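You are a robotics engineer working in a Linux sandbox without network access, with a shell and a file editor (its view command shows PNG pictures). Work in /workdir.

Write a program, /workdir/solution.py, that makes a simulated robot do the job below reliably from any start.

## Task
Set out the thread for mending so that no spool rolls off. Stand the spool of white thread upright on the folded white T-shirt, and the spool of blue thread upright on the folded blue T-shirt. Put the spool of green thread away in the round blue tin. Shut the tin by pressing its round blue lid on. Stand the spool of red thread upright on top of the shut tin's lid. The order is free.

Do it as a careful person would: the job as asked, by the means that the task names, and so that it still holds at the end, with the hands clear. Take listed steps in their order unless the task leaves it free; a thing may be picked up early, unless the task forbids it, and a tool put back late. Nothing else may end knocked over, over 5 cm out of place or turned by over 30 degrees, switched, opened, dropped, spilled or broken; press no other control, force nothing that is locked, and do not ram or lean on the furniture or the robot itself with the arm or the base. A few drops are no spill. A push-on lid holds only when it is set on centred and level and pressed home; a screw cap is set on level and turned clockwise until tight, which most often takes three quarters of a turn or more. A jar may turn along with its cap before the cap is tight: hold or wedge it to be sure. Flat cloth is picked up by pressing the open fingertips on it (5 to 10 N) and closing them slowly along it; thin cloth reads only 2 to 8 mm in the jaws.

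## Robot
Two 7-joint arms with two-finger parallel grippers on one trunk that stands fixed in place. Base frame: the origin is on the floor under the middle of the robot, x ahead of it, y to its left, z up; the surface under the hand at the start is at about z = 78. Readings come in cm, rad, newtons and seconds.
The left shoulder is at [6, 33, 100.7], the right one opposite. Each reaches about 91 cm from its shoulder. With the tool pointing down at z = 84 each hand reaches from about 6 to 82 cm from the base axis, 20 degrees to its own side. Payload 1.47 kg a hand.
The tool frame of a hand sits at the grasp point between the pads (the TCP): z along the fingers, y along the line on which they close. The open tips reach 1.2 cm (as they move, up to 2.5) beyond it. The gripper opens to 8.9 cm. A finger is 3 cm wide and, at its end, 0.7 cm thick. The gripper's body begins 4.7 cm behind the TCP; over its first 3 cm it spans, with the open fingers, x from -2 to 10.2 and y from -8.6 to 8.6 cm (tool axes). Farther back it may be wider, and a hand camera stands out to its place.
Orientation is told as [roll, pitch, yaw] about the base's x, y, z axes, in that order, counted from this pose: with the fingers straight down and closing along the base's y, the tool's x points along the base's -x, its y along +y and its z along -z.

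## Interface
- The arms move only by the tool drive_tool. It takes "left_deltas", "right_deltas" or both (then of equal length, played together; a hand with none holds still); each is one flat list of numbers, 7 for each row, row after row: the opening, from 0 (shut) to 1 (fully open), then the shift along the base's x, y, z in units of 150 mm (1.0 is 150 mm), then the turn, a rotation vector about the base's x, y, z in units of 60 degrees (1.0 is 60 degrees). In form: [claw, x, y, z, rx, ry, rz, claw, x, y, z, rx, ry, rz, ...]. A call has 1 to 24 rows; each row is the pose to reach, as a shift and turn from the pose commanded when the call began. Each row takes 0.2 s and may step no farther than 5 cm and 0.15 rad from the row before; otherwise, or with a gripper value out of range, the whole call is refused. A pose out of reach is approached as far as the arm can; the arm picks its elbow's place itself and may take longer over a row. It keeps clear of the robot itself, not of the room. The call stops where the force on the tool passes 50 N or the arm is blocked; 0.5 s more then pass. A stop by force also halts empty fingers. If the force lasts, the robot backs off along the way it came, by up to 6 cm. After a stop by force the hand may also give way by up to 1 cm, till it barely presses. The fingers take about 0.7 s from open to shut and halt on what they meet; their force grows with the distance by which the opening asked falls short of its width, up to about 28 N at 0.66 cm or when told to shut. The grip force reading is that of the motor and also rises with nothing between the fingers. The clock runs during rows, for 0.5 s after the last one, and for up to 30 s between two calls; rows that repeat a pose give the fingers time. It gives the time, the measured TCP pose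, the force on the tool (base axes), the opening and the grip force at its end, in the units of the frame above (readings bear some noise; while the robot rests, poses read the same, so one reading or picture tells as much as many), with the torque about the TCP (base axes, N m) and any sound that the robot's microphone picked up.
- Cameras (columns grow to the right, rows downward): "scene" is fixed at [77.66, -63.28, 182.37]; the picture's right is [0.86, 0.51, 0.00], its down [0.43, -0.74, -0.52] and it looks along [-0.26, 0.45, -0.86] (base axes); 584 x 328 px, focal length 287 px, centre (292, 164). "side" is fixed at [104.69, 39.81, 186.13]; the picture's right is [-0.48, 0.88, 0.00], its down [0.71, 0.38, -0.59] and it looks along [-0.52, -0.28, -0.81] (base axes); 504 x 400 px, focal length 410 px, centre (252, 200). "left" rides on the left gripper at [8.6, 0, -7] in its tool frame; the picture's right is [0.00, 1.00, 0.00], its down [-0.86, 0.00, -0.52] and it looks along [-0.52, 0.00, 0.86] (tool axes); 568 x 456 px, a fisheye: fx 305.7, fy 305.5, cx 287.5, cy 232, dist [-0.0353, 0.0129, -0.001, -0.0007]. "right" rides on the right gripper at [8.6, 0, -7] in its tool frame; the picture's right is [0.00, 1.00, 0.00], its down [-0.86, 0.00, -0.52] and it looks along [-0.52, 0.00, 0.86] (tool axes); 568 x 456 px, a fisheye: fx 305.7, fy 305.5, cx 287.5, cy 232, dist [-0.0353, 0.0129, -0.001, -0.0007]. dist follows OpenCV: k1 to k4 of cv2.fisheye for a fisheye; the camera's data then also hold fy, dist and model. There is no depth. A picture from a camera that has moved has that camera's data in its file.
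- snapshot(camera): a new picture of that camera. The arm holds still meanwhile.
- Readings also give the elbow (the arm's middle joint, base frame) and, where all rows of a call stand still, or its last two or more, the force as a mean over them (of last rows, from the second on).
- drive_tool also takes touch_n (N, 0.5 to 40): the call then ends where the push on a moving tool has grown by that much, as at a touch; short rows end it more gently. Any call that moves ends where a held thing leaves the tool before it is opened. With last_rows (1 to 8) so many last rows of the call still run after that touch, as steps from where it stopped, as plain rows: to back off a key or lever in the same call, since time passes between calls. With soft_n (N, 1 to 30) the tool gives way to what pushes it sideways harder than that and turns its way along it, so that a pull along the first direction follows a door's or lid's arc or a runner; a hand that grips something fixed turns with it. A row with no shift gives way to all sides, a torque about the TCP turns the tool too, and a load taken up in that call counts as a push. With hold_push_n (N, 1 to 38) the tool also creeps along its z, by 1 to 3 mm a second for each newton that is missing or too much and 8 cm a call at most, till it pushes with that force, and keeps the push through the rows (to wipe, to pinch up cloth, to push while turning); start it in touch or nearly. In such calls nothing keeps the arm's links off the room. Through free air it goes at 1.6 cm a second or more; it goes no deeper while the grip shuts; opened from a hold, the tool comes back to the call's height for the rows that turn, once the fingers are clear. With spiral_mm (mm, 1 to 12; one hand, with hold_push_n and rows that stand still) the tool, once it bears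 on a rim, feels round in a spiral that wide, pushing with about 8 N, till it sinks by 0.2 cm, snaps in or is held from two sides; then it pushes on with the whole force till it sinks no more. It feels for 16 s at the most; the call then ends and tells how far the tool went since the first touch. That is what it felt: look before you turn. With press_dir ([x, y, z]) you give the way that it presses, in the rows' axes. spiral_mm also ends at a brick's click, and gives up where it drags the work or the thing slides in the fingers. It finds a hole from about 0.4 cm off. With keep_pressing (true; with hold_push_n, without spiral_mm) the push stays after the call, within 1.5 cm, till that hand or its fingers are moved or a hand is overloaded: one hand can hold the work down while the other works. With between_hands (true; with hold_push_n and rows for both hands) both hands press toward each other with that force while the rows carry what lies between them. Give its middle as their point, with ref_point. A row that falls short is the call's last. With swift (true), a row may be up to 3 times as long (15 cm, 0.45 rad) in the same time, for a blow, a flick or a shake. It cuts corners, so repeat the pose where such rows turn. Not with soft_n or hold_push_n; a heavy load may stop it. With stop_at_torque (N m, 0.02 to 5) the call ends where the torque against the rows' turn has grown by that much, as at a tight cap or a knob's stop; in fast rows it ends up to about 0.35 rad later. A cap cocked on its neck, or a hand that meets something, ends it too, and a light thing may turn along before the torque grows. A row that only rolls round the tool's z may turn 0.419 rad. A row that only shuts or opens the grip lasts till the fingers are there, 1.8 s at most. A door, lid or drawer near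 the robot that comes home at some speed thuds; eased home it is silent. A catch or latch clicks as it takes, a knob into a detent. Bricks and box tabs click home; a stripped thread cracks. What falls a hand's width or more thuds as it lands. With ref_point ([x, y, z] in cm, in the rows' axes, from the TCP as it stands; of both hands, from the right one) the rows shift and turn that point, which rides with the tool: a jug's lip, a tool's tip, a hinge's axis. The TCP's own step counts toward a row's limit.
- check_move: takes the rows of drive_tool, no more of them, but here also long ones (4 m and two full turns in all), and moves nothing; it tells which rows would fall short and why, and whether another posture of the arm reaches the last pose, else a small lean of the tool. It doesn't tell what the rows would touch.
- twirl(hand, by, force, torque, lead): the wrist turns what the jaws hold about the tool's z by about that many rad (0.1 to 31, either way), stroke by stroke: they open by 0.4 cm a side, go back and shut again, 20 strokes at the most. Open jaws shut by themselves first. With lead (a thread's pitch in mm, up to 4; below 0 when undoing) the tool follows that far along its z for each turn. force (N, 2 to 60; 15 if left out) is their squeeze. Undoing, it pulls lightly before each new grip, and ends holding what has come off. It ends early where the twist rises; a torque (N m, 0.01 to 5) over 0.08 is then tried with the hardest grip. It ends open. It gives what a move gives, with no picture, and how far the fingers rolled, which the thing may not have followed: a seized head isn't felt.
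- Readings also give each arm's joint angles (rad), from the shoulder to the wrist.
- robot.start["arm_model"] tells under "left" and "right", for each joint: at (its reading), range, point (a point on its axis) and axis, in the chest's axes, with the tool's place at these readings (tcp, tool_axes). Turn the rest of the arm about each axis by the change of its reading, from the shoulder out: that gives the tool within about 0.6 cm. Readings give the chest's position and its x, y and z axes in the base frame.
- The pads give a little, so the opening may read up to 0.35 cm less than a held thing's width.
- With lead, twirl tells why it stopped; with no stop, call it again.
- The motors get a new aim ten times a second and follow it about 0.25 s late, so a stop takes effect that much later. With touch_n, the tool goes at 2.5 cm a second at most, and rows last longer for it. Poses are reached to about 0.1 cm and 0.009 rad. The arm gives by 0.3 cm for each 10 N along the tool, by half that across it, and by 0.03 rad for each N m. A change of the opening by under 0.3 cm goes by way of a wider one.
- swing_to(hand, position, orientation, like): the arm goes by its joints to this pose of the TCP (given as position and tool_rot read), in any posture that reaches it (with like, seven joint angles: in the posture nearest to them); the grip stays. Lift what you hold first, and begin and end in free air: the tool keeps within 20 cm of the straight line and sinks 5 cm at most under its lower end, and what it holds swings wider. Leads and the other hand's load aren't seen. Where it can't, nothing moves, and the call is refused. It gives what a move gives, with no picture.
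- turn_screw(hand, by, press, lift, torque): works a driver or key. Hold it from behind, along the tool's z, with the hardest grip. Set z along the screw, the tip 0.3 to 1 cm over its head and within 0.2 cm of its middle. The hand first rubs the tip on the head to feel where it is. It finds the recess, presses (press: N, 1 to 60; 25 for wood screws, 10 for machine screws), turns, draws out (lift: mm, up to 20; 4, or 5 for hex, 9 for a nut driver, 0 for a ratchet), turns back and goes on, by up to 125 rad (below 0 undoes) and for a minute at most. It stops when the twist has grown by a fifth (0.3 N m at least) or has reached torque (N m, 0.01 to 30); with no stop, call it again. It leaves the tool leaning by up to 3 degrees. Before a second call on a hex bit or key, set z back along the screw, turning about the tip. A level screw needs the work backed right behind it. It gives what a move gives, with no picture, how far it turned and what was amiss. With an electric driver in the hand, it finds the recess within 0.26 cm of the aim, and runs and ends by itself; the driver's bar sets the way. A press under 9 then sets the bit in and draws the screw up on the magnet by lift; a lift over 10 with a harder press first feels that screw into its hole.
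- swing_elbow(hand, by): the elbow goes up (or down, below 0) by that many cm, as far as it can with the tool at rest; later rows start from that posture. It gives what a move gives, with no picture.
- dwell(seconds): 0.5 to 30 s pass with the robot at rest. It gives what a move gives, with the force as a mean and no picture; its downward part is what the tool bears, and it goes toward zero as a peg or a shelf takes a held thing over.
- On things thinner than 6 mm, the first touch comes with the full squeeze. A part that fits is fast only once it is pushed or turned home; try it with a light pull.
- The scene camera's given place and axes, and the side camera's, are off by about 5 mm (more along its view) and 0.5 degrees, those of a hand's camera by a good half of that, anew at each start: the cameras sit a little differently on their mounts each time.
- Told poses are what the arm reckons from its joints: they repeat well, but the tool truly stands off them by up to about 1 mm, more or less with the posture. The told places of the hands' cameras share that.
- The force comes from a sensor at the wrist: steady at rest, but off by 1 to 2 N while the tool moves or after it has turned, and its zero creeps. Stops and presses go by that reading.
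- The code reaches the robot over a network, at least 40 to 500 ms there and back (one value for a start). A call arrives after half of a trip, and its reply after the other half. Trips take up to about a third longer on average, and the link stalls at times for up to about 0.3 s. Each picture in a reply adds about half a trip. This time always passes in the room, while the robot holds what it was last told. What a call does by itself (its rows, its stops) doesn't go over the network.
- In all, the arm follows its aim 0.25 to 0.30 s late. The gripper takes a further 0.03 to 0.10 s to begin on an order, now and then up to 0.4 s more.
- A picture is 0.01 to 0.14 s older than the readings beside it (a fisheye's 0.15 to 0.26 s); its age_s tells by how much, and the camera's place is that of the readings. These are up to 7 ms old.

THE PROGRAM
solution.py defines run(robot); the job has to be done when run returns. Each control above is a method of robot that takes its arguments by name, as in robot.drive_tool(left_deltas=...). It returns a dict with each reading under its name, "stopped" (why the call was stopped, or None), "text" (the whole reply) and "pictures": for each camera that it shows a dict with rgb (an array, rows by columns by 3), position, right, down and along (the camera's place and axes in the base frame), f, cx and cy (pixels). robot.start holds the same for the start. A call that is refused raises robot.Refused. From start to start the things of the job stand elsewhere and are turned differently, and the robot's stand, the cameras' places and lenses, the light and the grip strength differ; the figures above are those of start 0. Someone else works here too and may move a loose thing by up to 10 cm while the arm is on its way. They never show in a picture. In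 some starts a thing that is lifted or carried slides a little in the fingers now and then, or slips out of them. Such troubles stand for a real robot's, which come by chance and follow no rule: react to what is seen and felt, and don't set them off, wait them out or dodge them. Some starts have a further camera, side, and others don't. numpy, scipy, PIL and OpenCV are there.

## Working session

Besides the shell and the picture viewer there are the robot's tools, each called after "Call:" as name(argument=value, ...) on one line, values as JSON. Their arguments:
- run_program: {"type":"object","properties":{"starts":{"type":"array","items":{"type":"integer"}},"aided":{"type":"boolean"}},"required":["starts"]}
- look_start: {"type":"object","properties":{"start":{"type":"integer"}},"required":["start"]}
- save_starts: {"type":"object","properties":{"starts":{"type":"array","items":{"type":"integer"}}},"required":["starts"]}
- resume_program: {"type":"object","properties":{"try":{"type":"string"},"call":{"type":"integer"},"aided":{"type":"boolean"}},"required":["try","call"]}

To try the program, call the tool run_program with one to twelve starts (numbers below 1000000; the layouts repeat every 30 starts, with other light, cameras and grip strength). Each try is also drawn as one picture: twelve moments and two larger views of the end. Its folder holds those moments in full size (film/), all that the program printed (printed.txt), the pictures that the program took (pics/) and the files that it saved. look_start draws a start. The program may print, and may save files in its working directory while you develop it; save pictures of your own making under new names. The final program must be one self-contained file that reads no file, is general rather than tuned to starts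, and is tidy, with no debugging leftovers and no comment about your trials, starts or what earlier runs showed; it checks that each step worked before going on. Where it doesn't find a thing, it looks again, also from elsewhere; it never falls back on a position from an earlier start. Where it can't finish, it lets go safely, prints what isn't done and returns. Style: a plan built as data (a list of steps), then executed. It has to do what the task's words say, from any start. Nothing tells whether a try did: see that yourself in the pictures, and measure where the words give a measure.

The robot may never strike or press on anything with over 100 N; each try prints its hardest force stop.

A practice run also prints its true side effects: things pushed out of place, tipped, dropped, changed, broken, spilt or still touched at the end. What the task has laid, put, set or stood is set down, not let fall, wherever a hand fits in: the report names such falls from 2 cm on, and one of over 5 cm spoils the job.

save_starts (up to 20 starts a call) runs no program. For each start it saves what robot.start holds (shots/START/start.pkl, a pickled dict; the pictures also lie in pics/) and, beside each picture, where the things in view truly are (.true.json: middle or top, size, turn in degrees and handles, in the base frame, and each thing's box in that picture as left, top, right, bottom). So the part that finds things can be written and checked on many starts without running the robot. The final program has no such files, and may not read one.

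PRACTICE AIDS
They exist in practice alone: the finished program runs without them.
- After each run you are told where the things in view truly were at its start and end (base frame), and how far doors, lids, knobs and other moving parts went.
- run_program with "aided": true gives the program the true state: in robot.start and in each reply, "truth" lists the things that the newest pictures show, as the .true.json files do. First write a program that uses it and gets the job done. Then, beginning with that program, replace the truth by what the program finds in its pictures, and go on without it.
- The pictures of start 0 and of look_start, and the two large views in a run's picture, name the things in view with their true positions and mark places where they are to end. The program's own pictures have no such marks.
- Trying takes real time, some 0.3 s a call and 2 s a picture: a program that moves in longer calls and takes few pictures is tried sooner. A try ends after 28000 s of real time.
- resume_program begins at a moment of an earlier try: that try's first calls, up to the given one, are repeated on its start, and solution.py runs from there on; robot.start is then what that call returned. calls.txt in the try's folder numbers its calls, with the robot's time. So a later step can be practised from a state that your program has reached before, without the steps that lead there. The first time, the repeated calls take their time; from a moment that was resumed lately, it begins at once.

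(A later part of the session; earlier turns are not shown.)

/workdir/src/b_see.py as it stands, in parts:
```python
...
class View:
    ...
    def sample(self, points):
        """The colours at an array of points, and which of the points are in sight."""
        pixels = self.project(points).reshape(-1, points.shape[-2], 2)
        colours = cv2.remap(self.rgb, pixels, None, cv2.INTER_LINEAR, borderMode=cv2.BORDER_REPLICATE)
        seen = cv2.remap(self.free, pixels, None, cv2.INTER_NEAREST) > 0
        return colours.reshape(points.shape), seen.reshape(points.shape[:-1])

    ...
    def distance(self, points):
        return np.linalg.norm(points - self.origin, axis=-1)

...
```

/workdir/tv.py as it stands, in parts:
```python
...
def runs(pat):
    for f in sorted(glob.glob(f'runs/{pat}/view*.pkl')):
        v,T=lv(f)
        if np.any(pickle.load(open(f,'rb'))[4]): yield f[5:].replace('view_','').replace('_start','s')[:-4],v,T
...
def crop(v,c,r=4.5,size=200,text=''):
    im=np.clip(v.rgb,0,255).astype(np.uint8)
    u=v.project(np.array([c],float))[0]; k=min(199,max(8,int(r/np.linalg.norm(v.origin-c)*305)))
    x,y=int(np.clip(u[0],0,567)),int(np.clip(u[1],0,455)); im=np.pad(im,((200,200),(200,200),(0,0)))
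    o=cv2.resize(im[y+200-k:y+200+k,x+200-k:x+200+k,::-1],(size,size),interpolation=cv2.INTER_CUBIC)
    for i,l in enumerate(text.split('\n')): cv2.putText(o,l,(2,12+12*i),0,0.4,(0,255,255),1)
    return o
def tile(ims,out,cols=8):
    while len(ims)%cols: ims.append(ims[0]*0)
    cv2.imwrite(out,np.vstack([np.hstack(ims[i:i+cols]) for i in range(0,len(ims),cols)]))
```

```bash
cd /workdir && cat src/d_job.py
```

```text
# ---------------------------------------------------------------- choosing grips

@dataclass
class Grip:
    """A way to take hold of a thing, with what is needed to carry it and set it down."""
    thing: str
    pose: Pose
    opening: float
    span: float
    centre: np.ndarray
    body: np.ndarray
    upright: bool = True
    tipping: float = 0.0
    heading: float = None
    cost: float = 0.0

    @property
    def load(self):
        """Points on the held thing, in the tool's axes."""
        return (self.body - self.pose.position) @ self.pose.rotation

    def move_by(self, shift):
        self.pose = self.pose._replace(position=self.pose.position + shift)
        self.centre, self.body = self.centre + shift, self.body + shift

    def put_pose(self, centre, yaw):
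        """The tool's pose that brings the thing's middle to this point, tipped as planned."""
        lean = self.pose.lean + self.tipping
        offset = (self.centre - self.pose.position) @ self.pose.rotation * [1.0, 0.0, 1.0]
        return Pose(centre - tool_rotation(yaw, lean) @ offset, yaw, lean)


def body_points(thing, radii, levels):
    """Rings of points about a round thing's axis."""
    across = unit(np.cross(thing.axis, [0.6, 0.8, 0.001]))
    rays = spokes(32)[:, :2] @ [across, np.cross(thing.axis, across)]
    return np.concatenate([thing.centre + r * rays + level * thing.axis for r, level in product(radii, levels)])


def lowest_tcp(lean):
    """The TCP's height over a surface at which the shut fingertips just clear it."""
    return 0.3 + tip_reach(0.0) * np.cos(lean) + FINGER_WIDTH / 2 * abs(np.sin(lean))


def spool_grips(hand, spool, stand, any_end):
    """Groups of grips on a spool that differ only in yaw or opening; stand says whether it is to end upright."""
    def grip(tcp, yaw, lean, opening, span=2.6, **more):
        return Grip(f"{spool.colour} spool", Pose(tcp, yaw, lean), opening, span, spool.centre, body, stand, **more)

    body = body_points(spool, [SPOOL_RADIUS], [-SPOOL_HEIGHT / 2, 0.0, SPOOL_HEIGHT / 2])
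    if spool.upright:
        foot = spool.centre - SPOOL_HEIGHT / 2 * UP
        for lean, shallow in product(REACHING_LEANS, (0.0, 0.7, 1.4)):
            yield [grip(foot + (lowest_tcp(lean) + 0.2 + shallow) * UP, hand.yaw_at(foot, turn), lean, opening,
                        cost=0.3 * shallow - lean + 0.2 * (turn - LEAST_TURN) - 0.03 * opening)
                   for turn in HANDY_TURNS for opening in (4.4, 5.2, 6.0)]
        return
    floor = spool.centre - SPOOL_RADIUS * UP
    hole_yaw = np.arctan2(-spool.axis[1], -spool.axis[0])
    for quarter in range(4):
        turn = hand.turn_for(floor, hole_yaw + quarter * np.pi / 2)
        if not LEAST_TURN <= turn <= MOST_TURN:
            continue
        yaw = hand.yaw_at(floor, turn)
        camera_side = tool_rotation(yaw, 0.0)[:, 0]
        slope = np.arcsin(spool.axis[2] * (spool.axis @ camera_side))
        if stand and (quarter == 0 or quarter == 2 and any_end) and slope > -0.15:
            tcp = floor + 1.7 * camera_side + (lowest_tcp(RAISING_LEAN) + 1.7 * slope) * UP
            yield [grip(tcp, yaw, RAISING_LEAN, opening, tipping=np.pi / 2 - slope, heading=0.0, cost=-0.03 * opening)
                   for opening in (4.4, 5.2, 6.0)]
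        if not stand:
            span = SPOOL_HEIGHT if quarter % 2 else 2.6
            for lean, shift in product((0.0, -0.3, 0.3, -0.5), (0.0, 0.8, -0.8)):
                tcp = floor + shift * camera_side + (lowest_tcp(lean) + abs(slope)) * UP
                yield [grip(tcp + np.tan(lean) * -1.4 * camera_side, yaw, lean, span + gap, span, tipping=-slope,
                            heading=quarter * np.pi / 2, cost=abs(lean) + 0.3 * abs(shift) - 0.03 * gap)
                       for gap in (1.6, 2.4, 3.2)]


def knob_grip(lid, yaw, lean, tilt=0.0):
    """A grip on the knob of a lid that is tilted by so much about the closing line."""
    tcp = lid.centre + lowest_tcp(lean - tilt) * lid.axis
    tcp += np.tan(tilt - lean) * 1.8 * tool_rotation(yaw, tilt)[:, 0]
    body = body_points(lid, np.linspace(1.0, LID_RADIUS, 6), [-LID_HEIGHT])
    return Grip("lid", Pose(tcp, yaw, lean), 5.2, 2 * KNOB_RADIUS, lid.centre, body, tipping=-tilt)


class Chooser:
    """Picks the grips and set-downs that leave the hand most room."""
    MARGINS = (0.2, 0.4, 0.6, 0.8, 1.2)

    def __init__(self, scene, name, thing):
        heights = scene.heights(without=name, surveyed_to=thing.centre[0] + 8.0)
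        self.terrains = [Terrain(heights, margin) for margin in self.MARGINS]

    def room(self, hand, pose, opening):
        """The widest margin that the hand keeps at a pose, or -inf if it is out of reach or touches."""
        if not hand.reaches(pose):
            return -np.inf
        points = pose.position + hand_outline(opening) @ pose.rotation.T
        return max((margin for margin, terrain in zip(self.MARGINS, self.terrains) if terrain.headroom(points) > 0.1),
                   default=-np.inf)

    def best_grip(self, hand, grips):
        """The best of these grips, as (merit, grip)."""
        return max(((min(self.room(hand, g.pose, g.opening), (g.opening - g.span) / 2) - g.cost, g) for g in grips),
                   key=itemgetter(0))

    def best_put(self, hand, grip, places):
        """The best pose for setting a spool down at one of the places, as (merit, pose)."""
        options = [(-np.inf, None)]
        for rank, place in enumerate(places):
            centre = place + (SPOOL_HEIGHT / 2 if grip.upright else SPOOL_RADIUS) * UP
            for turn in HANDY_TURNS[::2]:
                pose = grip.put_pose(centre, hand.yaw_at(place, turn))
                awkward = turn - LEAST_TURN if grip.heading is None else abs(
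                    wrapped(turn - SIDEWAYS_TURN - hand.side * grip.heading, np.pi))
                options.append((self.room(hand, pose, grip.span + RELEASE_GAP) - 0.4 * awkward - 0.02 * rank, pose))
        return max(options, key=itemgetter(0))

    def best_move(self, hands, spool, places_for, stand, any_end):
        """The best (hand, grip, places) for taking a spool to the places that places_for(hand) gives; or None."""
        best, best_merit = None, -np.inf
        for hand in hands:
            places = places_for(hand)
            stretch = 0.01 * max((apart(hand.shoulder, place) for place in [spool.centre, *places[:1]]))
            for grips in spool_grips(hand, spool, stand, any_end):
                merit, grip = self.best_grip(hand, grips)
                if merit - stretch > best_merit:
                    merit += 0.5 * (self.best_put(hand, grip, places)[0] - self.MARGINS[-1]) - stretch
                    if merit > best_merit:
                        best, best_merit = (hand, grip, places), merit
        return best


# ---------------------------------------------------------------- the job

class Job:
    """Carries out the plan's steps and keeps track of which of them hold."""

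    def __init__(self, robot):
        readings = dict(robot.start)
        self.robot = robot
        self.hands = [Hand(robot, name, readings) for name in ("left", "right")]
        self.scene = Scene()
        self.done = set()
        self.in_sight = set()
        self.last_seen = {}
        self.doubted_tin = np.zeros(3)

    # -------- looking

    def survey(self):
        """Frees the hands, looks over the table, and takes back the steps that no longer hold."""
        scene = self.scene
        self.free_hands()
        views = [hand.look() for hand in self.hands]
        others = list(product(OTHER_OUTLOOKS, self.hands))
        while not self.note_fixtures(views):
            if not others:
                raise Trouble("the tin, its lid or a shirt is nowhere to be seen")
            outlook, hand = others.pop(0)
            self.use(hand).go_high(*outlook)
            views.append(hand.look())
        self.in_sight = scene.note_spools(views, COLOURS - self.done)
        for step in PLAN:
            spool = scene.spools.get(step.name)
            if spool and step.name not in self.in_sight | self.done:
                self.last_seen.setdefault(step.name, scene.spools.pop(step.name).centre)
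            elif step.name in self.in_sight and not scene.is_on(step.target, spool):
                self.done -= {step.name, "check"}
        if not scene.shut:
            self.done -= {"lid", "check"}

    def note_fixtures(self, views):
        """Notes shirts, tin and lid; tells whether the places of all are known. The lid may hide the tin."""
        scene = self.scene
        scene.note_shirts(views)
        tin_seen = not scene.shut and scene.note_tin(views)
        if not scene.note_lid(views):
            return False
        return len(scene.shirts) == 2 and (tin_seen or scene.tin is not None and not scene.lid_lies_flat)

    def check_tin(self):
        """It is a Trouble if the fixed camera shows the tin elsewhere, unless a survey has already disproved that."""
        tin = self.scene.tin
        view = FixedView(self.robot.snapshot(camera="scene")["pictures"]["scene"])
        if apart(tin, self.doubted_tin) > 2.0 and shows_tin_moved(view, tin):
            self.doubted_tin = tin
            raise Trouble("the tin seems to have been moved")

    def look_over(self, place):
        """A close picture of a place, by the nearer hand."""
        hand = self.use(min(self.hands, key=lambda hand: apart(hand.shoulder, place)))
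        hand.opening = FULL_WIDTH
        pose = Pose(at_height(place, TABLE_Z + 14.0), hand.yaw_at(place))
        while not hand.reaches(pose):
            pose = pose._replace(position=pose.position + unit((hand.shoulder - place) * [1, 1, 0]))
        self.travel(hand, pose)
        return hand.look()

    def search(self, colour):
        """Looks closely from spot to spot till it finds a spool, beginning where it is likeliest."""
        scene = self.scene
        likely = [self.last_seen.pop(colour)] if colour in self.last_seen else []
        likely += [spool.centre for spool in scene.unnamed]
        spots = [at_height(corners.mean(0), TABLE_Z) for corners in scene.shirts.values()] + [scene.tin]
        spots += [at_height((scene.tin[0] + x, y), TABLE_Z) for x, y in product((-11, 11), range(-54, 55, 18))]
        first = (likely + spots)[0]
        for spot in likely + sorted(spots, key=lambda spot: (spot[1] * first[1] < 0, apart(spot, first))):
            if colour in scene.note_spools([self.look_over(spot)], {colour}, spot):
                return
        raise Trouble(f"the {colour} spool is nowhere to be seen")

    def sees_spool(self, view, colour, place):
        """Tells whether a close view shows the spool near this place, or the tin hides it; else it is forgotten."""
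        if colour in self.scene.note_spools([view], {colour}, place):
            return True
        if colour in self.scene.spools and self.scene.tin_hides(view, place):
            return True
        self.scene.spools.pop(colour, None)
        self.last_seen[colour] = place
        self.done -= {colour, "check"}
        return False

    # -------- handling

    def use(self, hand):
        """Moves the other hand out of this one's way."""
        for other in self.hands:
            if other is not hand:
                other.go_high(*ASIDE)
        return hand

    def travel(self, hand, pose):
        """Brings a hand to above a pose: briskly when empty, gently and low when it carries something."""
        if hand.grip is None:
            hand.travel(pose, self.scene.heights(), margin=5.5, step=2.6)
        elif hand.grip.thing == "lid":
            hand.travel(pose, self.scene.heights(without="lid"), margin=1.6, step=1.6)
        else:
            hand.travel(pose, self.scene.heights(), margin=3.0, step=1.6)

    def hover(self, hand, pose):
        """Brings the empty hand to a pose and takes a picture."""
        pose = hand.capped(pose)
        if apart(hand.position, pose.position) > 1.5 or abs(hand.pose.yaw - pose.yaw) + abs(hand.pose.lean - pose.lean) > 0.2:
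            self.travel(hand, pose)
        hand.sink_to(pose)
        return hand.look()

    def take(self, hand, grip):
        """Comes down round a thing and shuts the fingers on it."""
        self.check_tin()
        if hand.feel_to(grip.pose):
            if hand.position[2] > grip.pose.position[2] + 1.0:
                raise Trouble(f"the fingers met something over the {grip.thing}")
            hand.move(hand.pose.raised(0.6))
        hand.grip = grip
        hand.set_opening(0.0)
        grip.pose = hand.pose
        hand.check_grip()

    def set_down(self, hand, pose):
        """Lowers the held thing till it bears on something, opens the fingers and draws them up."""
        if hand.position[2] > pose.position[2] + 4.0:
            hand.sink_to(pose.raised(3.5))
        touched = hand.feel_to(pose.raised(-1.0), step=0.25)
        hand.check_grip()
        if not touched:
            raise Trouble(f"there is nothing under the {hand.grip.thing}")
        self.release(hand)

    def release(self, hand):
        span, hand.grip = hand.grip.span, None
        hand.set_opening(span + RELEASE_GAP)
        hand.move(hand.pose.raised(3.0), step=0.8)

    def free_hands(self):
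        """Sets down what a hand still holds, where it took it if it can, and parks both hands."""
        for hand in self.hands:
            if hand.grip and hand.width > 1.0:
                hand.grip.span = hand.width
                try:
                    self.travel(hand, hand.grip.pose.at_z(hand.position[2] + 4.0))
                    self.set_down(hand, hand.grip.pose)
                except Trouble:
                    if hand.grip and hand.width > 1.0:
                        hand.feel_to(hand.pose.at_z(TABLE_Z))
            if hand.grip:
                self.last_seen[hand.grip.thing.split()[0]] = hand.position
                self.release(hand)
        for hand in sorted(self.hands, key=lambda hand: hand.position[2]):
            hand.go_high(*PARK)

    # -------- spools

    def choose_move(self, spool, target, any_end):
        """How to get a spool to its target; if it lies or is too far from it, first to a free place."""
        def on_target(hand):
            return scene.places_for(target)

        def on_the_way(hand):
            last = min(self.hands, key=lambda other: apart(other.shoulder, on_target(other)[0]))
            return [place for place in scene.free_places(spool)
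                    if all(apart(h.shoulder, place) < EASY_REACH for h in (hand, last))][:10]

        scene = self.scene
        chooser = Chooser(scene, spool.colour, spool)
        ways = [(on_the_way, True), (on_the_way, False)][:1 if spool.upright else 2]
        if target and (spool.upright or target == "tin"):
            ways.insert(0, (on_target, spool.upright))
        for places_for, stand in ways:
            move = chooser.best_move(self.hands, spool, places_for, stand, any_end)
            if move:
                return *move, places_for is on_target
        return None

    def approach_spool(self, colour, target):
        """Brings a hand close over a spool that two looks have shown in the same place; gives the move, or None."""
        for attempt in range(6):
            if colour not in self.scene.spools:
                self.search(colour)
            spool = self.scene.spools[colour]
            move = self.choose_move(spool, target, attempt > 2)
            if move is None:
                return None
            hand, grip = move[:2]
            self.use(hand).opening = grip.opening
            for height in (8.5, 4.6):
                if not self.sees_spool(self.hover(hand, grip.pose.raised(height)), colour, spool.centre):
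                    break
                seen = self.scene.spools[colour]
                shift, alike = seen.centre - spool.centre, seen.axis @ spool.axis
                needs_hole = grip.upright and attempt <= 2
                if np.linalg.norm(shift) > 0.9 or (alike if needs_hole else abs(alike)) < 0.98:
                    break
                spool = seen
                grip.move_by(shift)
            else:
                if Chooser(self.scene, colour, spool).room(hand, grip.pose, grip.opening) > 0.0:
                    return move
        raise Trouble(f"the {colour} spool doesn't keep its place")

    def aim_spool(self, hand, target, places):
        """Carries the held spool over a place, following a tin that has moved; gives the pose for setting it down."""
        scene = self.scene
        for _ in range(4):
            chooser = Chooser(scene, None, Sighting(places[0], UP, 1.0))
            pose = chooser.best_put(hand, hand.grip, places)[1]
            if pose is None:
                break
            if apart(hand.position, pose.position) < 1.0 and abs(hand.pose.yaw - pose.yaw) < 0.1:
                return pose
            self.travel(hand, pose.raised(3.0))
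            if target not in ("tin", "lid"):
                return pose
            view = hand.look()
            if not (scene.note_tin([view]) if target == "tin" else scene.note_lid([view], scene.lid.centre)):
                raise Trouble(f"the {target} is not where it was")
            places = sorted(scene.places_for(target), key=lambda place: apart(place, hand.position))[:1]
        raise Trouble(f"there is no way to set the {hand.grip.thing} down")

    def move_spool(self, colour, target):
        """Takes a spool to its target, or a stage toward it; tells whether it is seen on the target afterwards."""
        scene = self.scene
        move = self.approach_spool(colour, target)
        if move is None:
            if scene.is_on(target, scene.spools[colour]):
                return True
            raise Trouble(f"no hand can take the {colour} spool where it is")
        hand, grip, places, direct = move
        self.take(hand, grip)
        del scene.spools[colour]
        pose = self.aim_spool(hand, target if direct else None, places)
        self.set_down(hand, pose)
        hand.move(hand.capped(pose.raised(8.5)))
        if pose.lean > 0.5:
            hand.move(hand.capped(Pose(hand.position + 2.0 * UP, pose.yaw)))
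        return self.sees_spool(hand.look(), colour, pose.position) and scene.is_on(target, scene.spools[colour])

    def place_spool(self, step):
        return self.move_spool(step.name, step.target)

    def check_spools(self, step):
        """Looks closely at the standing spools that the survey didn't show."""
        for other in PLAN:
            if other.name in step.after and other.name not in self.in_sight:
                place = self.scene.spools[other.name].centre
                if not (self.sees_spool(self.look_over(place), other.name, place)
                        and self.scene.is_on(other.target, self.scene.spools[other.name])):
                    self.done.discard(other.name)
        return self.done.issuperset(step.after)

    # -------- the lid

    def take_lid(self, choose):
        """Takes the lid by its knob once two looks have shown it in the same place; choose() gives hand and grip."""
        scene = self.scene
        for _ in range(6):
            hand, grip = choose()
            self.use(hand).opening = grip.opening
            for height in (6.0, 3.0):
                lid = scene.lid
                if not scene.note_lid([self.hover(hand, grip.pose.raised(height))], lid.centre):
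                    raise Trouble("the lid is not where it was")
                shift = scene.lid.centre - lid.centre
                if np.linalg.norm(shift) > 0.9 or scene.lid.axis @ lid.axis < 0.985:
                    break
                grip.move_by(shift)
            else:
                tare = hand.push
                self.take(hand, grip)
                return hand, tare
        raise Trouble("the lid doesn't keep its place")

    def lid_is_fast(self, hand, tare):
        """Pulls the lid up a little: if it is fast, the tin's weight hangs on it, and it is set back."""
        pose = hand.pose
        hand.follow([pose.raised(0.8 + ARM_GIVE * max(hand.push - tare, 0.0))], step=0.2)
        hand.hold_still(4)
        if tare - hand.push < LID_WEIGHT + 0.8:
            return False
        hand.feel_to(pose.raised(-0.3), step=0.15)
        return True

    def lay_lid_flat(self):
        """Takes a lid that rests on or against something and lays it back on the table; tells if it was shut."""
        def choose():
            lid, chooser = scene.lid, Chooser(scene, None, scene.lid)
            downhill, tilt = np.arctan2(lid.axis[1], lid.axis[0]), np.arccos(lid.axis[2])
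            options = []
            for hand in self.hands:
                turns = [LEAST_TURN] * 2 if lid.upright else [hand.turn_for(lid.centre, downhill + a) for a in (0, np.pi)]
                for turn, lean in zip(turns, (tilt, -tilt)):
                    grip = knob_grip(lid, hand.yaw_at(lid.centre, turn), lean, lean)
                    if LEAST_TURN <= turn <= MOST_TURN and hand.reaches(Pose(scene.lid_place + 4.0 * UP, 0.0)):
                        options.append((hand.spare_reach(grip.pose.raised(10.0)) - 2.0 * turn, hand, grip))
            if not options:
                raise Trouble("no hand can take the lid where it is")
            return max(options, key=itemgetter(0))[1:]

        scene = self.scene
        hand, tare = self.take_lid(choose)
        if scene.lid.upright and self.lid_is_fast(hand, tare):
            self.release(hand)
            return True
        places = raster(1.0, scene.lid_place, 6.0).reshape(-1, 3)
        headroom = Terrain(scene.heights(without="lid"), LID_RADIUS + 0.8).headroom(places[:, None])
        place = places[(headroom - 0.05 * apart(places, scene.lid_place)).argmax()]
        pose = hand.grip.put_pose(at_height(place, LOOSE_LID_Z), hand.yaw_at(place))
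        hand.move(hand.capped(hand.pose.raised(5.0)), step=0.8)
        self.travel(hand, pose.raised(2.0))
        self.set_down(hand, pose)
        return False

    def press_lid_on(self):
        """Measures the tin, fetches the lid, sets it on and presses it home; tells whether it is fast."""
        def choose():
            places = scene.lid.centre, scene.tin
            hands = sorted(self.hands, key=lambda hand: apart(hand.shoulder, places).max())
            for lean, hand in product(REACHING_LEANS, hands):
                yaw = hand.side * max(hand.side * hand.yaw_at(place) for place in places)
                grip = knob_grip(scene.lid, yaw, lean)
                if hand.reaches(grip.pose) and hand.reaches(grip.put_pose(scene.tin - 2.0 * UP, yaw)):
                    return hand, grip
            raise Trouble("no hand reaches both the lid and the tin")

        scene = self.scene
        hand, grip = choose()
        self.use(hand).opening = grip.opening
        self.measure_tin(hand, grip.pose)
        hand, tare = self.take_lid(choose)
        if not scene.lid_lies_flat:
            raise Trouble("the lid doesn't lie flat")
        grip = hand.grip
        home = grip.put_pose(at_height(scene.tin, SHUT_LID_Z), grip.pose.yaw)
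        self.travel(hand, home.raised(LID_HEIGHT + 1.6))
        hand.sounds = ""
        touched = hand.feel_to(home.raised(-0.5), step=0.25, force=4.0)
        hand.check_grip()
        if not touched or hand.position[2] > home.position[2] + 1.25:
            raise Trouble("the lid doesn't settle on the rim")
        for force in (16.0, 28.0):
            hand.hold_still(6, hold_push_n=force, press_dir=[0.0, 0.0, -1.0])
            if "snap" in hand.sounds:
                break
        else:
            if not self.lid_is_fast(hand, tare):
                raise Trouble("the lid doesn't snap on")
        self.release(hand)
        return True

    def measure_tin(self, hand, like):
        """Measures the rim from right above it, and makes sure that the green spool alone is inside."""
        scene = self.scene
        for _ in range(4):
            before = scene.tin
            view = self.hover(hand, like._replace(position=before + 6.0 * UP))
            if not scene.note_tin([view]):
                raise Trouble("the tin is not where it was")
            if apart(before, scene.tin) < 1.0:
                break
        self.sees_spool(view, "green", scene.tin)
        if [colour for colour, spool in scene.spools.items() if scene.is_on("tin", spool)] != ["green"]:
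            raise Trouble("the tin doesn't hold the green spool alone")

    def shut_tin(self, step):
        """Shuts the tin, or clears the way for that; tells whether it is shut."""
        scene = self.scene
        for colour, spool in scene.spools.items():
            if scene.lid_lies_flat and apart(spool.centre, scene.lid.centre) < LID_RADIUS:
                self.move_spool(colour, None)
                return False
        scene.shut = self.press_lid_on() if scene.lid_lies_flat else self.lay_lid_flat()
        return scene.shut


@dataclass(frozen=True)
class Step:
    """One step of the plan; its action tells whether the step now holds."""
    name: str
    words: str
    action: Callable
    target: str = None
    after: tuple = ()


PLAN = [
    Step("white", "stand the white spool on the white shirt", Job.place_spool, target="white"),
    Step("blue", "stand the blue spool on the blue shirt", Job.place_spool, target="blue"),
    Step("green", "put the green spool in the tin", Job.place_spool, target="tin"),
    Step("lid", "press the lid on the tin", Job.shut_tin, after=("green",)),
    Step("red", "stand the red spool on the shut tin's lid", Job.place_spool, target="lid", after=("lid",)),
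    Step("check", "see that the spools still stand", Job.check_spools, after=("white", "blue", "red")),
]


def run(robot):
    job = Job(robot)
    troubles = Counter()
    for _ in range(MOST_ROUNDS):
        step = None
        try:
            job.survey()
            ready = [s for s in PLAN
                     if s.name not in job.done and job.done.issuperset(s.after) and troubles[s] < MOST_TROUBLES]
            if not ready:
                break
            step = min(ready, key=lambda s: troubles[s] // 2)
            if step.action(job, step):
                job.done.add(step.name)
        except (Trouble, robot.Refused) as trouble:
            print(f"Trouble while trying to {step.words if step else 'survey the table'}: {trouble}")
            troubles[step] += 1
            if troubles[None] >= MOST_TROUBLES:
                break
    try:
        job.free_hands()
    except (Trouble, robot.Refused) as trouble:
        print(f"Trouble while parking the hands: {trouble}")
    undone = [step.words for step in PLAN if step.name not in job.done]
    print("Not done: " + "; ".join(undone) if undone else "All done.")
```

```bash
cd /workdir && cat src/z_debug.py src/y_slip.py lg.sh tv.py; ls runs | tail -30
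```

```text
# ---- development only
import pickle, traceback, time as _time
np.set_printoptions(precision=2, suppress=True)
_run = run
class _Spy:
    def __init__(s, r):
        s.r, s.start, s.Refused, s.last, s.n = r, r.start, r.Refused, {}, 0
    def truth(s, rep):
        T = rep.get('truth')
        if T is None: return
        T = T['things'] if isinstance(T, dict) else T
        out = []
        for t in T:
            if t['name'] in ('lid', 'thread spool', 'sewing tin', 'folded t-shirt'):
                k = (t['name'], tuple(t['centre']), t.get('tilt'))
                if k not in s.last: s.last[k] = 1; out.append('%s%s/%s' % (t['name'].split()[-1], t['centre'], t.get('tilt')))
        if out: print('    TRUE', *out)
    def __getattr__(s, name):
        def call(**kw):
            s.n += 1
            rep = getattr(s.r, name)(**kw)
            if name == 'drive_tool':
                for h in ('left', 'right'):
                    if h + '_deltas' in kw:
                        extra = [l[:110] for l in rep['text'].split('\n') if not l.startswith(('left', 'right', 'chest', 'clock'))]
                        print('  #%d %s t%s n%d' % (s.n, h[0], rep['clock'], len(kw[h + '_deltas']) // 7), rep[h + '_position'], rep[h + '_tool_rot'], 'F', rep[h + '_ft_force'], 'w', rep[h + '_width'], 'q2,7', rep[h + '_joint angles'][1], rep[h + '_joint angles'][6], extra or '')
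            else:
                print('  #%d %s' % (s.n, name), kw if name == 'snapshot' else rep.get('text', '')[-200:])
            s.truth(rep)
            if name == 'snapshot': s.last_picture = rep['pictures']
            return rep
        return call
_look = Hand.look
def _saved_look(self):
    v = _look(self)
    T = self.robot.__dict__.get('last_truth')
    pickle.dump((self.robot.last_picture[self.name], v.tcp, v.rotation, v.width, self.mount_error, T), open('view_%03d_%s.pkl' % (self.robot.n, self.name), 'wb'))
    return v
Hand.look = _saved_look
def _logged(cls, name, show):
    f = getattr(cls, name)
    def g(self, *a, **k):
        t0 = _time.process_time(); r = f(self, *a, **k)
        print(name, '%.1fs' % (_time.process_time() - t0), show(self, r, *a))
        return r
    setattr(cls, name, g)
_sg = lambda s: s and '%s%s%s%.2f' % (s.colour or '', s.centre, '' if s.upright else s.axis, s.score)
_logged(Scene, 'note_spools', lambda s, r, *a: ' '.join(_sg(s.spools[c]) for c in r) + ' unnamed ' + ' '.join(map(_sg, s.unnamed)))
_logged(Scene, 'note_lid', lambda s, r, *a: r and _sg(s.lid))
_logged(Scene, 'note_tin', lambda s, r, *a: r and (s.tin, [t and round(float(t.score), 2) for t in _tins[-len(a[0]):]]))
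_tins = []
_ft = find_tin
def find_tin(v):
    _tins.append(_ft(v)); return _tins[-1]
_logged(Scene, 'note_shirts', lambda s, r, *a: [c.mean(0) for c in s.shirts.values()])
_logged(Job, 'choose_move', lambda s, r, *a: r and (r[0].name, r[1].pose.position, round(r[0].turn_for(r[1].centre, r[1].pose.yaw), 2), r[1].pose.lean, r[1].opening, r[1].upright, r[2][0], r[3]))
_logged(Job, 'lid_is_fast', lambda s, r, *a: r)
_stm = shows_tin_moved
def shows_tin_moved(view, tin):
    f = view.search(TIN_OUTLINE, raster(0.4, tin, 13.0) + (RIM_Z - TABLE_Z) * UP, UP, 2)
    print('tin_from_afar', [((g.centre - tin)[:2], round(float(g.score), 2)) for g in f])
    return _stm(view, tin)
_truth = _Spy.truth
def _keep(s, rep):
    if rep.get('truth') is not None: s.last_truth = rep['truth']
    _truth(s, rep)
_Spy.truth = _keep
import builtins
_log = open('log.txt', 'w')
def print(*a):
    builtins.print(*a, file=_log, flush=True)
    line = ' '.join(map(str, a))
    if line.startswith(('TROUBLE', 'Trouble', 'Not done', 'All done')): builtins.print(line.replace('Trouble while trying to ','T: ')[:170])
def run(robot):
    spy = _Spy(robot); spy.truth(robot.start)
    try:
        if '_prelude' in globals(): _prelude(spy)
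        _run(spy)
    except Exception:
        print(traceback.format_exc()); builtins.print('CRASH', traceback.format_exc()[-300:])

# ---- development only: fake slips
import os
_rng = np.random.default_rng(int.from_bytes(os.urandom(4), 'little'))
_SLIP = dict(left=2, p_spool=0.45, p_lid=0.0)
_move = Hand.move
def _slippy(self, *poses, step=1.5):
    g = self.grip
    if g and len(poses) > 4 and _SLIP['left'] > 0 and _rng.random() < _SLIP['p_lid' if g.thing == 'lid' else 'p_spool']:
        _SLIP['left'] -= 1
        k = int(_rng.integers(1, len(poses) + 1))
        _move(self, *poses[:k], step=step)
        if g.thing != 'lid':
            self.follow([self.pose._replace(lean=self.pose.lean + _rng.choice([-1, 1]) * _rng.uniform(0.2, 0.5))], 1.0)
        print('FAKE SLIP', g.thing, self.position)
        self.opening = 5.5; self.hold_still(); self.follow([self.pose.raised(3.0)], 1.5); self.opening = 0.0; self.hold_still(4)
        raise Trouble('fake slip')
    return _move(self, *poses, step=step)
Hand.move = _slippy
#!/bin/bash
# brief log: decisions and truth
grep -v -e '^  #' -e note_shirts -e tin_from_afar -e "^note_tin" -e "^note_lid" $1/log.txt | sed -e 's/np.float64//g; s/np.True_/T/; s/array//g; s/ unnamed $//' | cut -c1-${2:-170}
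import pickle,json,glob,time,sys,os,numpy as np
exec(open('src/a_head.py').read()+open('src/b_see.py').read())
np.set_printoptions(precision=2,suppress=True,linewidth=200)
def lv(f):
    p,tcp,rot,w,e,T=pickle.load(open(f,'rb'))
    T=(T['things'] if isinstance(T,dict) else T) or []
    return View(p,tcp,rot,w,e),T
def starts(r=range(20)):
    for s in r:
        st=pickle.load(open(f'shots/{s}/start.pkl','rb')); th={}
        for f in glob.glob(f'shots/{s}/pics/*.true.json'):
            for t in json.load(open(f))['things']: th[(t['name'],tuple(t['centre']))]=t
        for h in('left','right'):
            a=(st['pictures'][h],np.array(st[h+'_position']),Rotation.from_euler('xyz',st[h+'_tool_rot']).as_matrix()@TOOL_DOWN,st[h+'_width'])
            c=f'shots/{s}/mount_{h}.npy'
            if not os.path.exists(c): np.save(c,find_mount_error([View(*a)]))
            yield f'shot{s}{h[0]}',View(*a,np.load(c)),list(th.values())
def runs(pat):
    for f in sorted(glob.glob(f'runs/{pat}/view*.pkl')):
        v,T=lv(f)
        if np.any(pickle.load(open(f,'rb'))[4]): yield f[5:].replace('view_','').replace('_start','s')[:-4],v,T
def support_fn(T):
    def f(P):
        xy=np.asarray(P)[...,:2]; z=np.full(xy.shape[:-1],78.0)
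        for t in T:
            if 'shirt' in t['name']:
                d=xy-t['centre'][:2]; a=np.radians(t['yaw']); u=d@np.array([[np.cos(a),-np.sin(a)],[np.sin(a),np.cos(a)]])
                z=np.where((np.abs(u)<np.array(t['size'][:2])/2).all(-1),80,z)
        for t in sorted(T,key=lambda t:t['name']=='lid'):
            r=np.linalg.norm(xy-np.array(t['centre'][:2]),axis=-1)
            if t['name']=='sewing tin': z=np.where(r<9.6,78.4,z)
            if t['name']=='lid': z=np.where(r<9.8,t['centre'][2]+0.1,z)
        return z
    return f
def named(T,n): return [t for t in T if t['name']==n]
def crop(v,c,r=4.5,size=200,text=''):
    im=np.clip(v.rgb,0,255).astype(np.uint8)
    u=v.project(np.array([c],float))[0]; k=min(199,max(8,int(r/np.linalg.norm(v.origin-c)*305)))
    x,y=int(np.clip(u[0],0,567)),int(np.clip(u[1],0,455)); im=np.pad(im,((200,200),(200,200),(0,0)))
    o=cv2.resize(im[y+200-k:y+200+k,x+200-k:x+200+k,::-1],(size,size),interpolation=cv2.INTER_CUBIC)
    for i,l in enumerate(text.split('\n')): cv2.putText(o,l,(2,12+12*i),0,0.4,(0,255,255),1)
    return o
def tile(ims,out,cols=8):
    while len(ims)%cols: ims.append(ims[0]*0)
    cv2.imwrite(out,np.vstack([np.hstack(ims[i:i+cols]) for i in range(0,len(ims),cols)]))
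007_start0
007_start4
007_start5
007_start9
008_start0
008_start1
008_start2
009_start0
009_start1
010_start0
010_start1
010_start2
011_start0
011_start1
011_start2
011_start3
011_start4
011_start5
012_start10
012_start11
012_start2
012_start3
012_start6
012_start7
012_start8
012_start9
013_start12
013_start13
013_start14
013_start15
```

```bash
cd /workdir && grep -n -B6 -A6 "steps farther" runs/013_start13/log.txt | cut -c1-230 | head -70
```

```text
229-  #141 r t293.4 n20 [73.67, -19.44, 98.91] [-0.003, -0.3, 1.384] F [0.0, -0.2, -0.2] w 7.48 q2,7 0.873 1.632 
230-  #142 r t298.0 n20 [73.73, -19.28, 89.52] [-0.002, -0.3, 1.386] F [0.4, -0.1, 0.1] w 7.48 q2,7 0.902 1.527 
231-  #143 snapshot {'camera': 'right'}
232-note_spools 0.6s  unnamed 
233-  #144 r t301.1 n9 [73.72, -19.32, 99.02] [-0.002, -0.3, 1.386] F [0.1, 0.1, 0.1] w 8.88 q2,7 0.876 1.635 
234-  #145 r t303.7 n21 [73.15, -19.29, 86.44] [0.004, -0.237, 2.251] F [0.2, -0.2, 0.2] w 8.88 q2,7 1.26 0.93 
235:Trouble while trying to stand the white spool on the white shirt: row 1 steps farther than a row can; nothing moved
236-  #147 r t304.7 n2 [73.06, -19.26, 86.44] [0.002, -0.237, 2.251] F [0.0, -0.2, 0.1] w 8.88 q2,7 1.222 0.911 
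237-  #148 r t309.1 n19 [53.58, -21.78, 100.52] [0.0, -0.112, -1.958] F [0.1, 0.0, -0.2] w 8.88 q2,7 0.112 -0.929 
238-  #149 r t313.3 n18 [36.01, -24.01, 112.97] [-0.002, 0.004, -0.098] F [0.3, 0.1, 0.1] w 8.88 q2,7 -0.637 -2.414 
239-  #150 l t315.5 n8 [36.02, 23.94, 112.98] [0.005, -0.004, 0.101] F [0.8, 0.6, 0.2] w 8.88 q2,7 -0.56 -2.567 
240-  #151 snapshot {'camera': 'left'}
241-  #152 snapshot {'camera': 'right'}
--
615-  #395 l t848.6 n8 [29.99, 44.05, 110.04] [-0.003, 0.005, 0.804] F [-0.2, 0.3, 0.1] w 8.88 q2,7 -0.89 -2.26 
616-  #396 r t852.1 n14 [67.16, -29.3, 98.65] [-0.005, -0.003, -0.588] F [0.3, -0.2, -0.1] w 8.88 q2,7 -0.934 -2.039 
617-  #397 snapshot {'camera': 'right'}
618-note_spools 0.8s white[ 73.83 -18.97  79.4 ][-0.86  0.17 -0.49]0.76 unnamed 
619-choose_move 0.2s ('right', array([ 73.52, -20.5 ,  81.17]), np.float64(5.11), -0.5, 7.5, False, array([ 38., -20.,  78.]), False)
620-  #398 r t858.6 n22 [70.24, -24.72, 86.42] [0.0, -0.258, -2.871] F [0.1, -0.4, 0.1] w 7.48 q2,7 -1.321 0.077 
621:Trouble while trying to stand the white spool on the white shirt: row 1 steps farther than a row can; nothing moved
622-  #400 r t859.7 n2 [70.22, -24.71, 86.54] [0.002, -0.258, -2.869] F [0.1, -0.1, -0.1] w 7.48 q2,7 -1.321 0.07 
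623-  #401 r t863.1 n14 [51.76, -24.36, 100.78] [0.002, -0.119, -1.375] F [0.5, -0.2, -0.1] w 8.88 q2,7 -1.089 -0.794 
624-  #402 r t866.3 n13 [36.04, -24.0, 112.94] [0.0, 0.0, -0.101] F [0.3, -0.2, 0.0] w 8.88 q2,7 -1.258 -1.721 
625-  #403 l t868.5 n8 [36.03, 23.97, 113.02] [0.003, 0.0, 0.099] F [0.9, 1.0, -0.2] w 8.88 q2,7 -0.579 -2.517 
626-  #404 snapshot {'camera': 'left'}
627-  #405 snapshot {'camera': 'right'}
--
661-  #426 r t933.4 n20 [73.63, -19.35, 99.03] [0.0, -0.299, 1.402] F [-0.2, 0.0, 0.1] w 7.48 q2,7 -1.248 2.271 
662-  #427 r t938.0 n20 [73.75, -19.33, 89.56] [0.0, -0.299, 1.403] F [-0.3, 0.3, 0.1] w 7.48 q2,7 -1.377 2.318 
663-  #428 snapshot {'camera': 'right'}
664-note_spools 0.6s  unnamed 
665-  #429 r t941.2 n9 [73.67, -19.29, 99.05] [0.0, -0.299, 1.403] F [-0.2, 0.2, -0.1] w 8.88 q2,7 -1.234 2.262 
666-  #430 r t943.7 n21 [73.14, -19.41, 86.43] [-0.005, -0.236, 2.271] F [0.0, 0.0, 0.1] w 8.88 q2,7 -1.393 1.258 
667:Trouble while trying to stand the white spool on the white shirt: row 1 steps farther than a row can; nothing moved
668-  #432 r t944.8 n2 [73.15, -19.38, 86.44] [-0.007, -0.236, 2.271] F [0.2, 0.0, 0.2] w 8.88 q2,7 -1.393 1.258 
669-  #433 r t949.2 n19 [53.58, -21.86, 100.49] [0.007, -0.112, -1.95] F [-0.1, -0.2, -0.2] w 8.88 q2,7 -1.208 -0.18 
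670-  #434 r t953.4 n18 [35.98, -23.98, 113.03] [0.0, 0.0, -0.099] F [0.2, 0.5, -0.2] w 8.88 q2,7 -1.389 -1.576 
671-  #435 l t955.6 n8 [36.01, 24.03, 112.97] [-0.005, -0.007, 0.105] F [0.6, 1.1, -0.3] w 8.88 q2,7 -0.592 -2.513 
672-  #436 snapshot {'camera': 'left'}
673-  #437 snapshot {'camera': 'right'}
```

```bash
cd /workdir && ./lg.sh runs/013_start13 200 | head -90
```

```text
    TRUE spool[34.4, 0.7, 80.1]/0 t-shirt[46.5, 41.0, 79.0]/0 spool[34.9, -6.0, 80.1]/0 t-shirt[44.4, -49.7, 79.0]/0 spool[37.1, 16.7, 80.1]/0 tin[51.0, 12.5, 82.2]/0 spool[35.5, 7.5, 80.1]/0 lid[51.0
note_spools 0.4s white[34.28  0.75 80.15]1.07 blue[34.71 -6.   80.15]1.02 green[36.93 16.71 80.15]0.96 red[35.28  7.52 80.15]1.00
choose_move 0.4s ('left', ([34.28,  0.75, 80.95]), (0.78), 0.0, 5.2, T, ([46., 40., 80.]), True)
note_spools 0.1s white[34.39  0.7  80.15]1.08 blue[34.91 -6.04 80.15]1.05 green[37.09 16.73 80.15]1.02 red[35.49  7.48 80.15]1.07
note_spools 0.1s white[34.38  0.69 80.15]0.99 green[36.97 16.58 80.15]1.08 blue[34.89 -6.   80.15]1.04 red[35.45  7.52 80.15]1.04
    TRUE spool[34.4, 0.7, 80.2]/0
    TRUE spool[34.4, 0.7, 85.3]/1
    TRUE spool[40.7, 21.9, 91.1]/0
    TRUE spool[46.0, 40.0, 85.1]/0
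    TRUE spool[46.0, 39.9, 82.2]/0
note_spools 0.4s white[46.02 39.91 82.15]0.73
note_spools 0.4s green[37.12 16.59 80.15]1.08 blue[34.82 -6.01 80.15]1.02 red[35.38  7.48 80.15]1.00
choose_move 0.4s ('right', ([34.82, -6.01, 80.95]), (0.65), 0.0, 6.0, T, ([ 44., -49.,  80.]), True)
note_spools 0.1s blue[34.82 -6.02 80.15]1.08 red[35.5   7.56 80.15]1.09
note_spools 0.1s blue[34.83 -6.03 80.15]1.07 red[35.37  7.32 80.15]1.12
    TRUE spool[34.9, -6.0, 80.2]/1
    TRUE spool[34.9, -6.0, 83.1]/0
    TRUE spool[39.6, -28.4, 84.4]/0
    TRUE spool[44.1, -49.0, 85.2]/0
    TRUE spool[44.1, -49.0, 82.1]/0
    TRUE spool[44.1, -49.0, 82.2]/0
note_spools 0.1s blue[ 44.14 -48.85  82.15]1.08
note_spools 0.6s green[37.16 16.61 80.15]1.08 blue[ 43.71 -48.82  82.15]0.97 red[35.35  7.56 80.15]1.00
choose_move 0.4s ('right', ([37.16, 16.61, 80.95]), (1.04), 0.0, 6.0, T, ([50.46, 11.94, 78.4 ]), True)
note_spools 0.1s green[37.01 16.62 80.15]1.07 red[35.41  7.42 80.15]1.08
note_spools 0.1s green[37.08 16.65 80.15]1.08 red[35.47  7.44 80.15]1.09
    TRUE spool[37.1, 16.7, 90.1]/0
    TRUE spool[43.1, 14.6, 91.6]/0
    TRUE spool[42.8, 14.5, 91.7]/23
FAKE SLIP green spool [43.03 14.54 92.49]
    TRUE spool[44.6, 14.3, 80.5]/0
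Trouble while trying to put the green spool in the tin: fake slip
note_spools 3.5s blue[ 43.71 -48.92  82.15]0.97 red[35.46  7.27 80.15]1.00
note_spools 0.5s red[35.53  7.51 80.15]1.06
note_spools 0.7s red[35.45  7.53 80.15]1.05
note_spools 0.5s 
note_spools 0.5s red[35.47  7.47 80.15]1.06
note_spools 0.8s 
note_spools 0.6s white[45.76 39.72 82.15]0.78
note_spools 0.6s 
note_spools 0.5s white[46.05 39.96 82.15]0.70
note_spools 0.8s white[46.18 39.67 82.15]0.80
note_spools 0.6s white[45.73 40.17 82.15]0.72
note_spools 0.8s 
note_spools 0.6s 
note_spools 0.7s 
note_spools 0.6s blue[ 43.92 -48.65  82.15]1.08
note_spools 0.8s white[ 66.07 -27.83  79.4 ][-0.94  0.06 -0.33]0.76
note_spools 0.5s blue[ 44.13 -48.96  82.15]1.07
note_spools 0.6s blue[ 44.2  -49.01  82.15]1.08
note_spools 0.6s 
Trouble while trying to put the green spool in the tin: the green spool is nowhere to be seen
note_spools 4.1s white[ 64.96 -27.58  79.4 ][ 0.04  1.   -0.01]0.57 blue[ 43.69 -48.9   82.15]0.97 red[35.32  7.52 80.15]1.01
choose_move 0.2s ('right', ([ 65.04, -25.88,  81.15]), (1.71), -0.55, 6.0, True, ([ 38., -20.,  78.]), False)
note_spools 0.7s 
note_spools 0.8s 
note_spools 0.6s white[ 66.1 -27.9  79.4][-0.94  0.05 -0.34]0.75
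choose_move 0.2s ('right', ([ 66.1 , -27.9 ,  80.75]), (4.85), 0.0, 7.5, False, ([ 38., -20.,  78.]), False)
note_spools 0.6s white[ 66.74 -28.61  79.4 ][-1.   -0.01  0.03]0.72
choose_move 0.1s ('right', ([ 66.74, -28.61,  80.75]), (4.78), 0.0, 7.5, False, ([ 38., -20.,  78.]), False)
note_spools 0.6s white[ 66.81 -28.8   79.4 ][-0.99 -0.    0.11]0.70
note_spools 0.5s white[ 66.72 -29.28  79.4 ][ 0.99 -0.08 -0.13]0.76
Trouble while trying to stand the white spool on the white shirt: the right hand doesn't hold the white spool (any more)
note_spools 4.0s blue[ 43.73 -48.8   82.15]0.96 red[35.57  7.27 80.15]1.01
note_spools 0.6s white[ 73.8  -18.89  79.4 ][-0.86  0.16 -0.49]0.75
choose_move 0.1s ('right', ([ 73.72, -19.32,  81.08]), (5.11), -0.3, 7.5, False, ([ 38., -20.,  78.]), False)
note_spools 0.6s 
Trouble while trying to stand the white spool on the white shirt: row 1 steps farther than a row can; nothing moved
note_spools 4.6s blue[ 43.84 -48.98  82.15]0.96 red[35.32  7.49 80.15]1.00
note_spools 0.4s white[46.06 39.97 82.15]0.69
choose_move 0.3s ('left', ([46.06, 39.97, 82.95]), (0.65), 0.0, 6.0, T, ([46., 40., 80.]), True)
note_spools 0.5s white[46.08 39.98 82.15]0.70
note_spools 0.4s white[45.93 39.9  82.15]0.76
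    TRUE spool[46.0, 40.0, 82.2]/0
    TRUE spool[46.0, 40.0, 82.1]/0
note_spools 0.4s white[45.96 39.93 82.15]0.71
note_spools 3.9s blue[ 43.72 -48.89  82.15]0.97 red[35.37  7.59 80.15]1.00
note_spools 0.5s white[46.04 39.91 82.15]0.70
note_spools 0.6s white[45.63 39.66 82.15]0.83
note_spools 0.5s white[45.95 39.94 82.15]0.74
note_spools 0.6s white[46.2  39.67 82.15]0.81
note_spools 0.7s 
note_spools 0.6s red[35.46  7.49 80.15]1.05
note_spools 0.6s 
note_spools 0.5s 
note_spools 0.5s red[35.45  7.45 80.15]1.07
note_spools 0.6s 
note_spools 0.6s 
note_spools 0.6s 
note_spools 0.6s blue[ 43.92 -48.76  82.15]1.07
```

```bash
cd /workdir && cat > t13.py <<'E'
exec(open('tv.py').read())
ims=[]
for name,v,T in runs('013_start13'):
    for c in ([66.2,-28,79.4],[73.8,-19,79.4]):
        c=np.array(c)
        if v.distance(c)<24 and v.sample(c[None,None])[1].all() and len(ims)<12: ims.append(crop(v,c,6,200,name[-12:]))
n=0
for name,v,T in runs('013_start13'):
    c=np.array([44.6,14.3,80.5])
    if v.distance(c)<26 and n<6 and int(name.split('/')[1][:3])>50: ims.append(crop(v,c,8,200,name[-12:])); n+=1
tile(ims,'v/a.png',6)
E
python3 t13.py; grep -l "any more" runs/0*/printed.txt | head -20; cat runs/013_start13/printed.txt | tail -12 | cut -c1-250
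```

```text
runs/013_start13/printed.txt
T: put the green spool in the tin: the green spool is nowhere to be seen
T: stand the white spool on the white shirt: the right hand doesn't hold the white spool (any more)
T: stand the white spool on the white shirt: row 1 steps farther than a row can; nothing moved
T: put the green spool in the tin: the green spool is nowhere to be seen
T: put the green spool in the tin: the green spool is nowhere to be seen
T: stand the white spool on the white shirt: the right hand doesn't hold the white spool (any more)
T: stand the white spool on the white shirt: the white spool doesn't keep its place
T: stand the white spool on the white shirt: row 1 steps farther than a row can; nothing moved
T: stand the white spool on the white shirt: row 1 steps farther than a row can; nothing moved
T: put the green spool in the tin: the green spool is nowhere to be seen
T: put the green spool in the tin: the green spool is nowhere to be seen
Not done: stand the white spool on the white shirt; put the green spool in the tin; press the lid on the tin; stand the red spool on the shut tin's lid; see that the spoo
```

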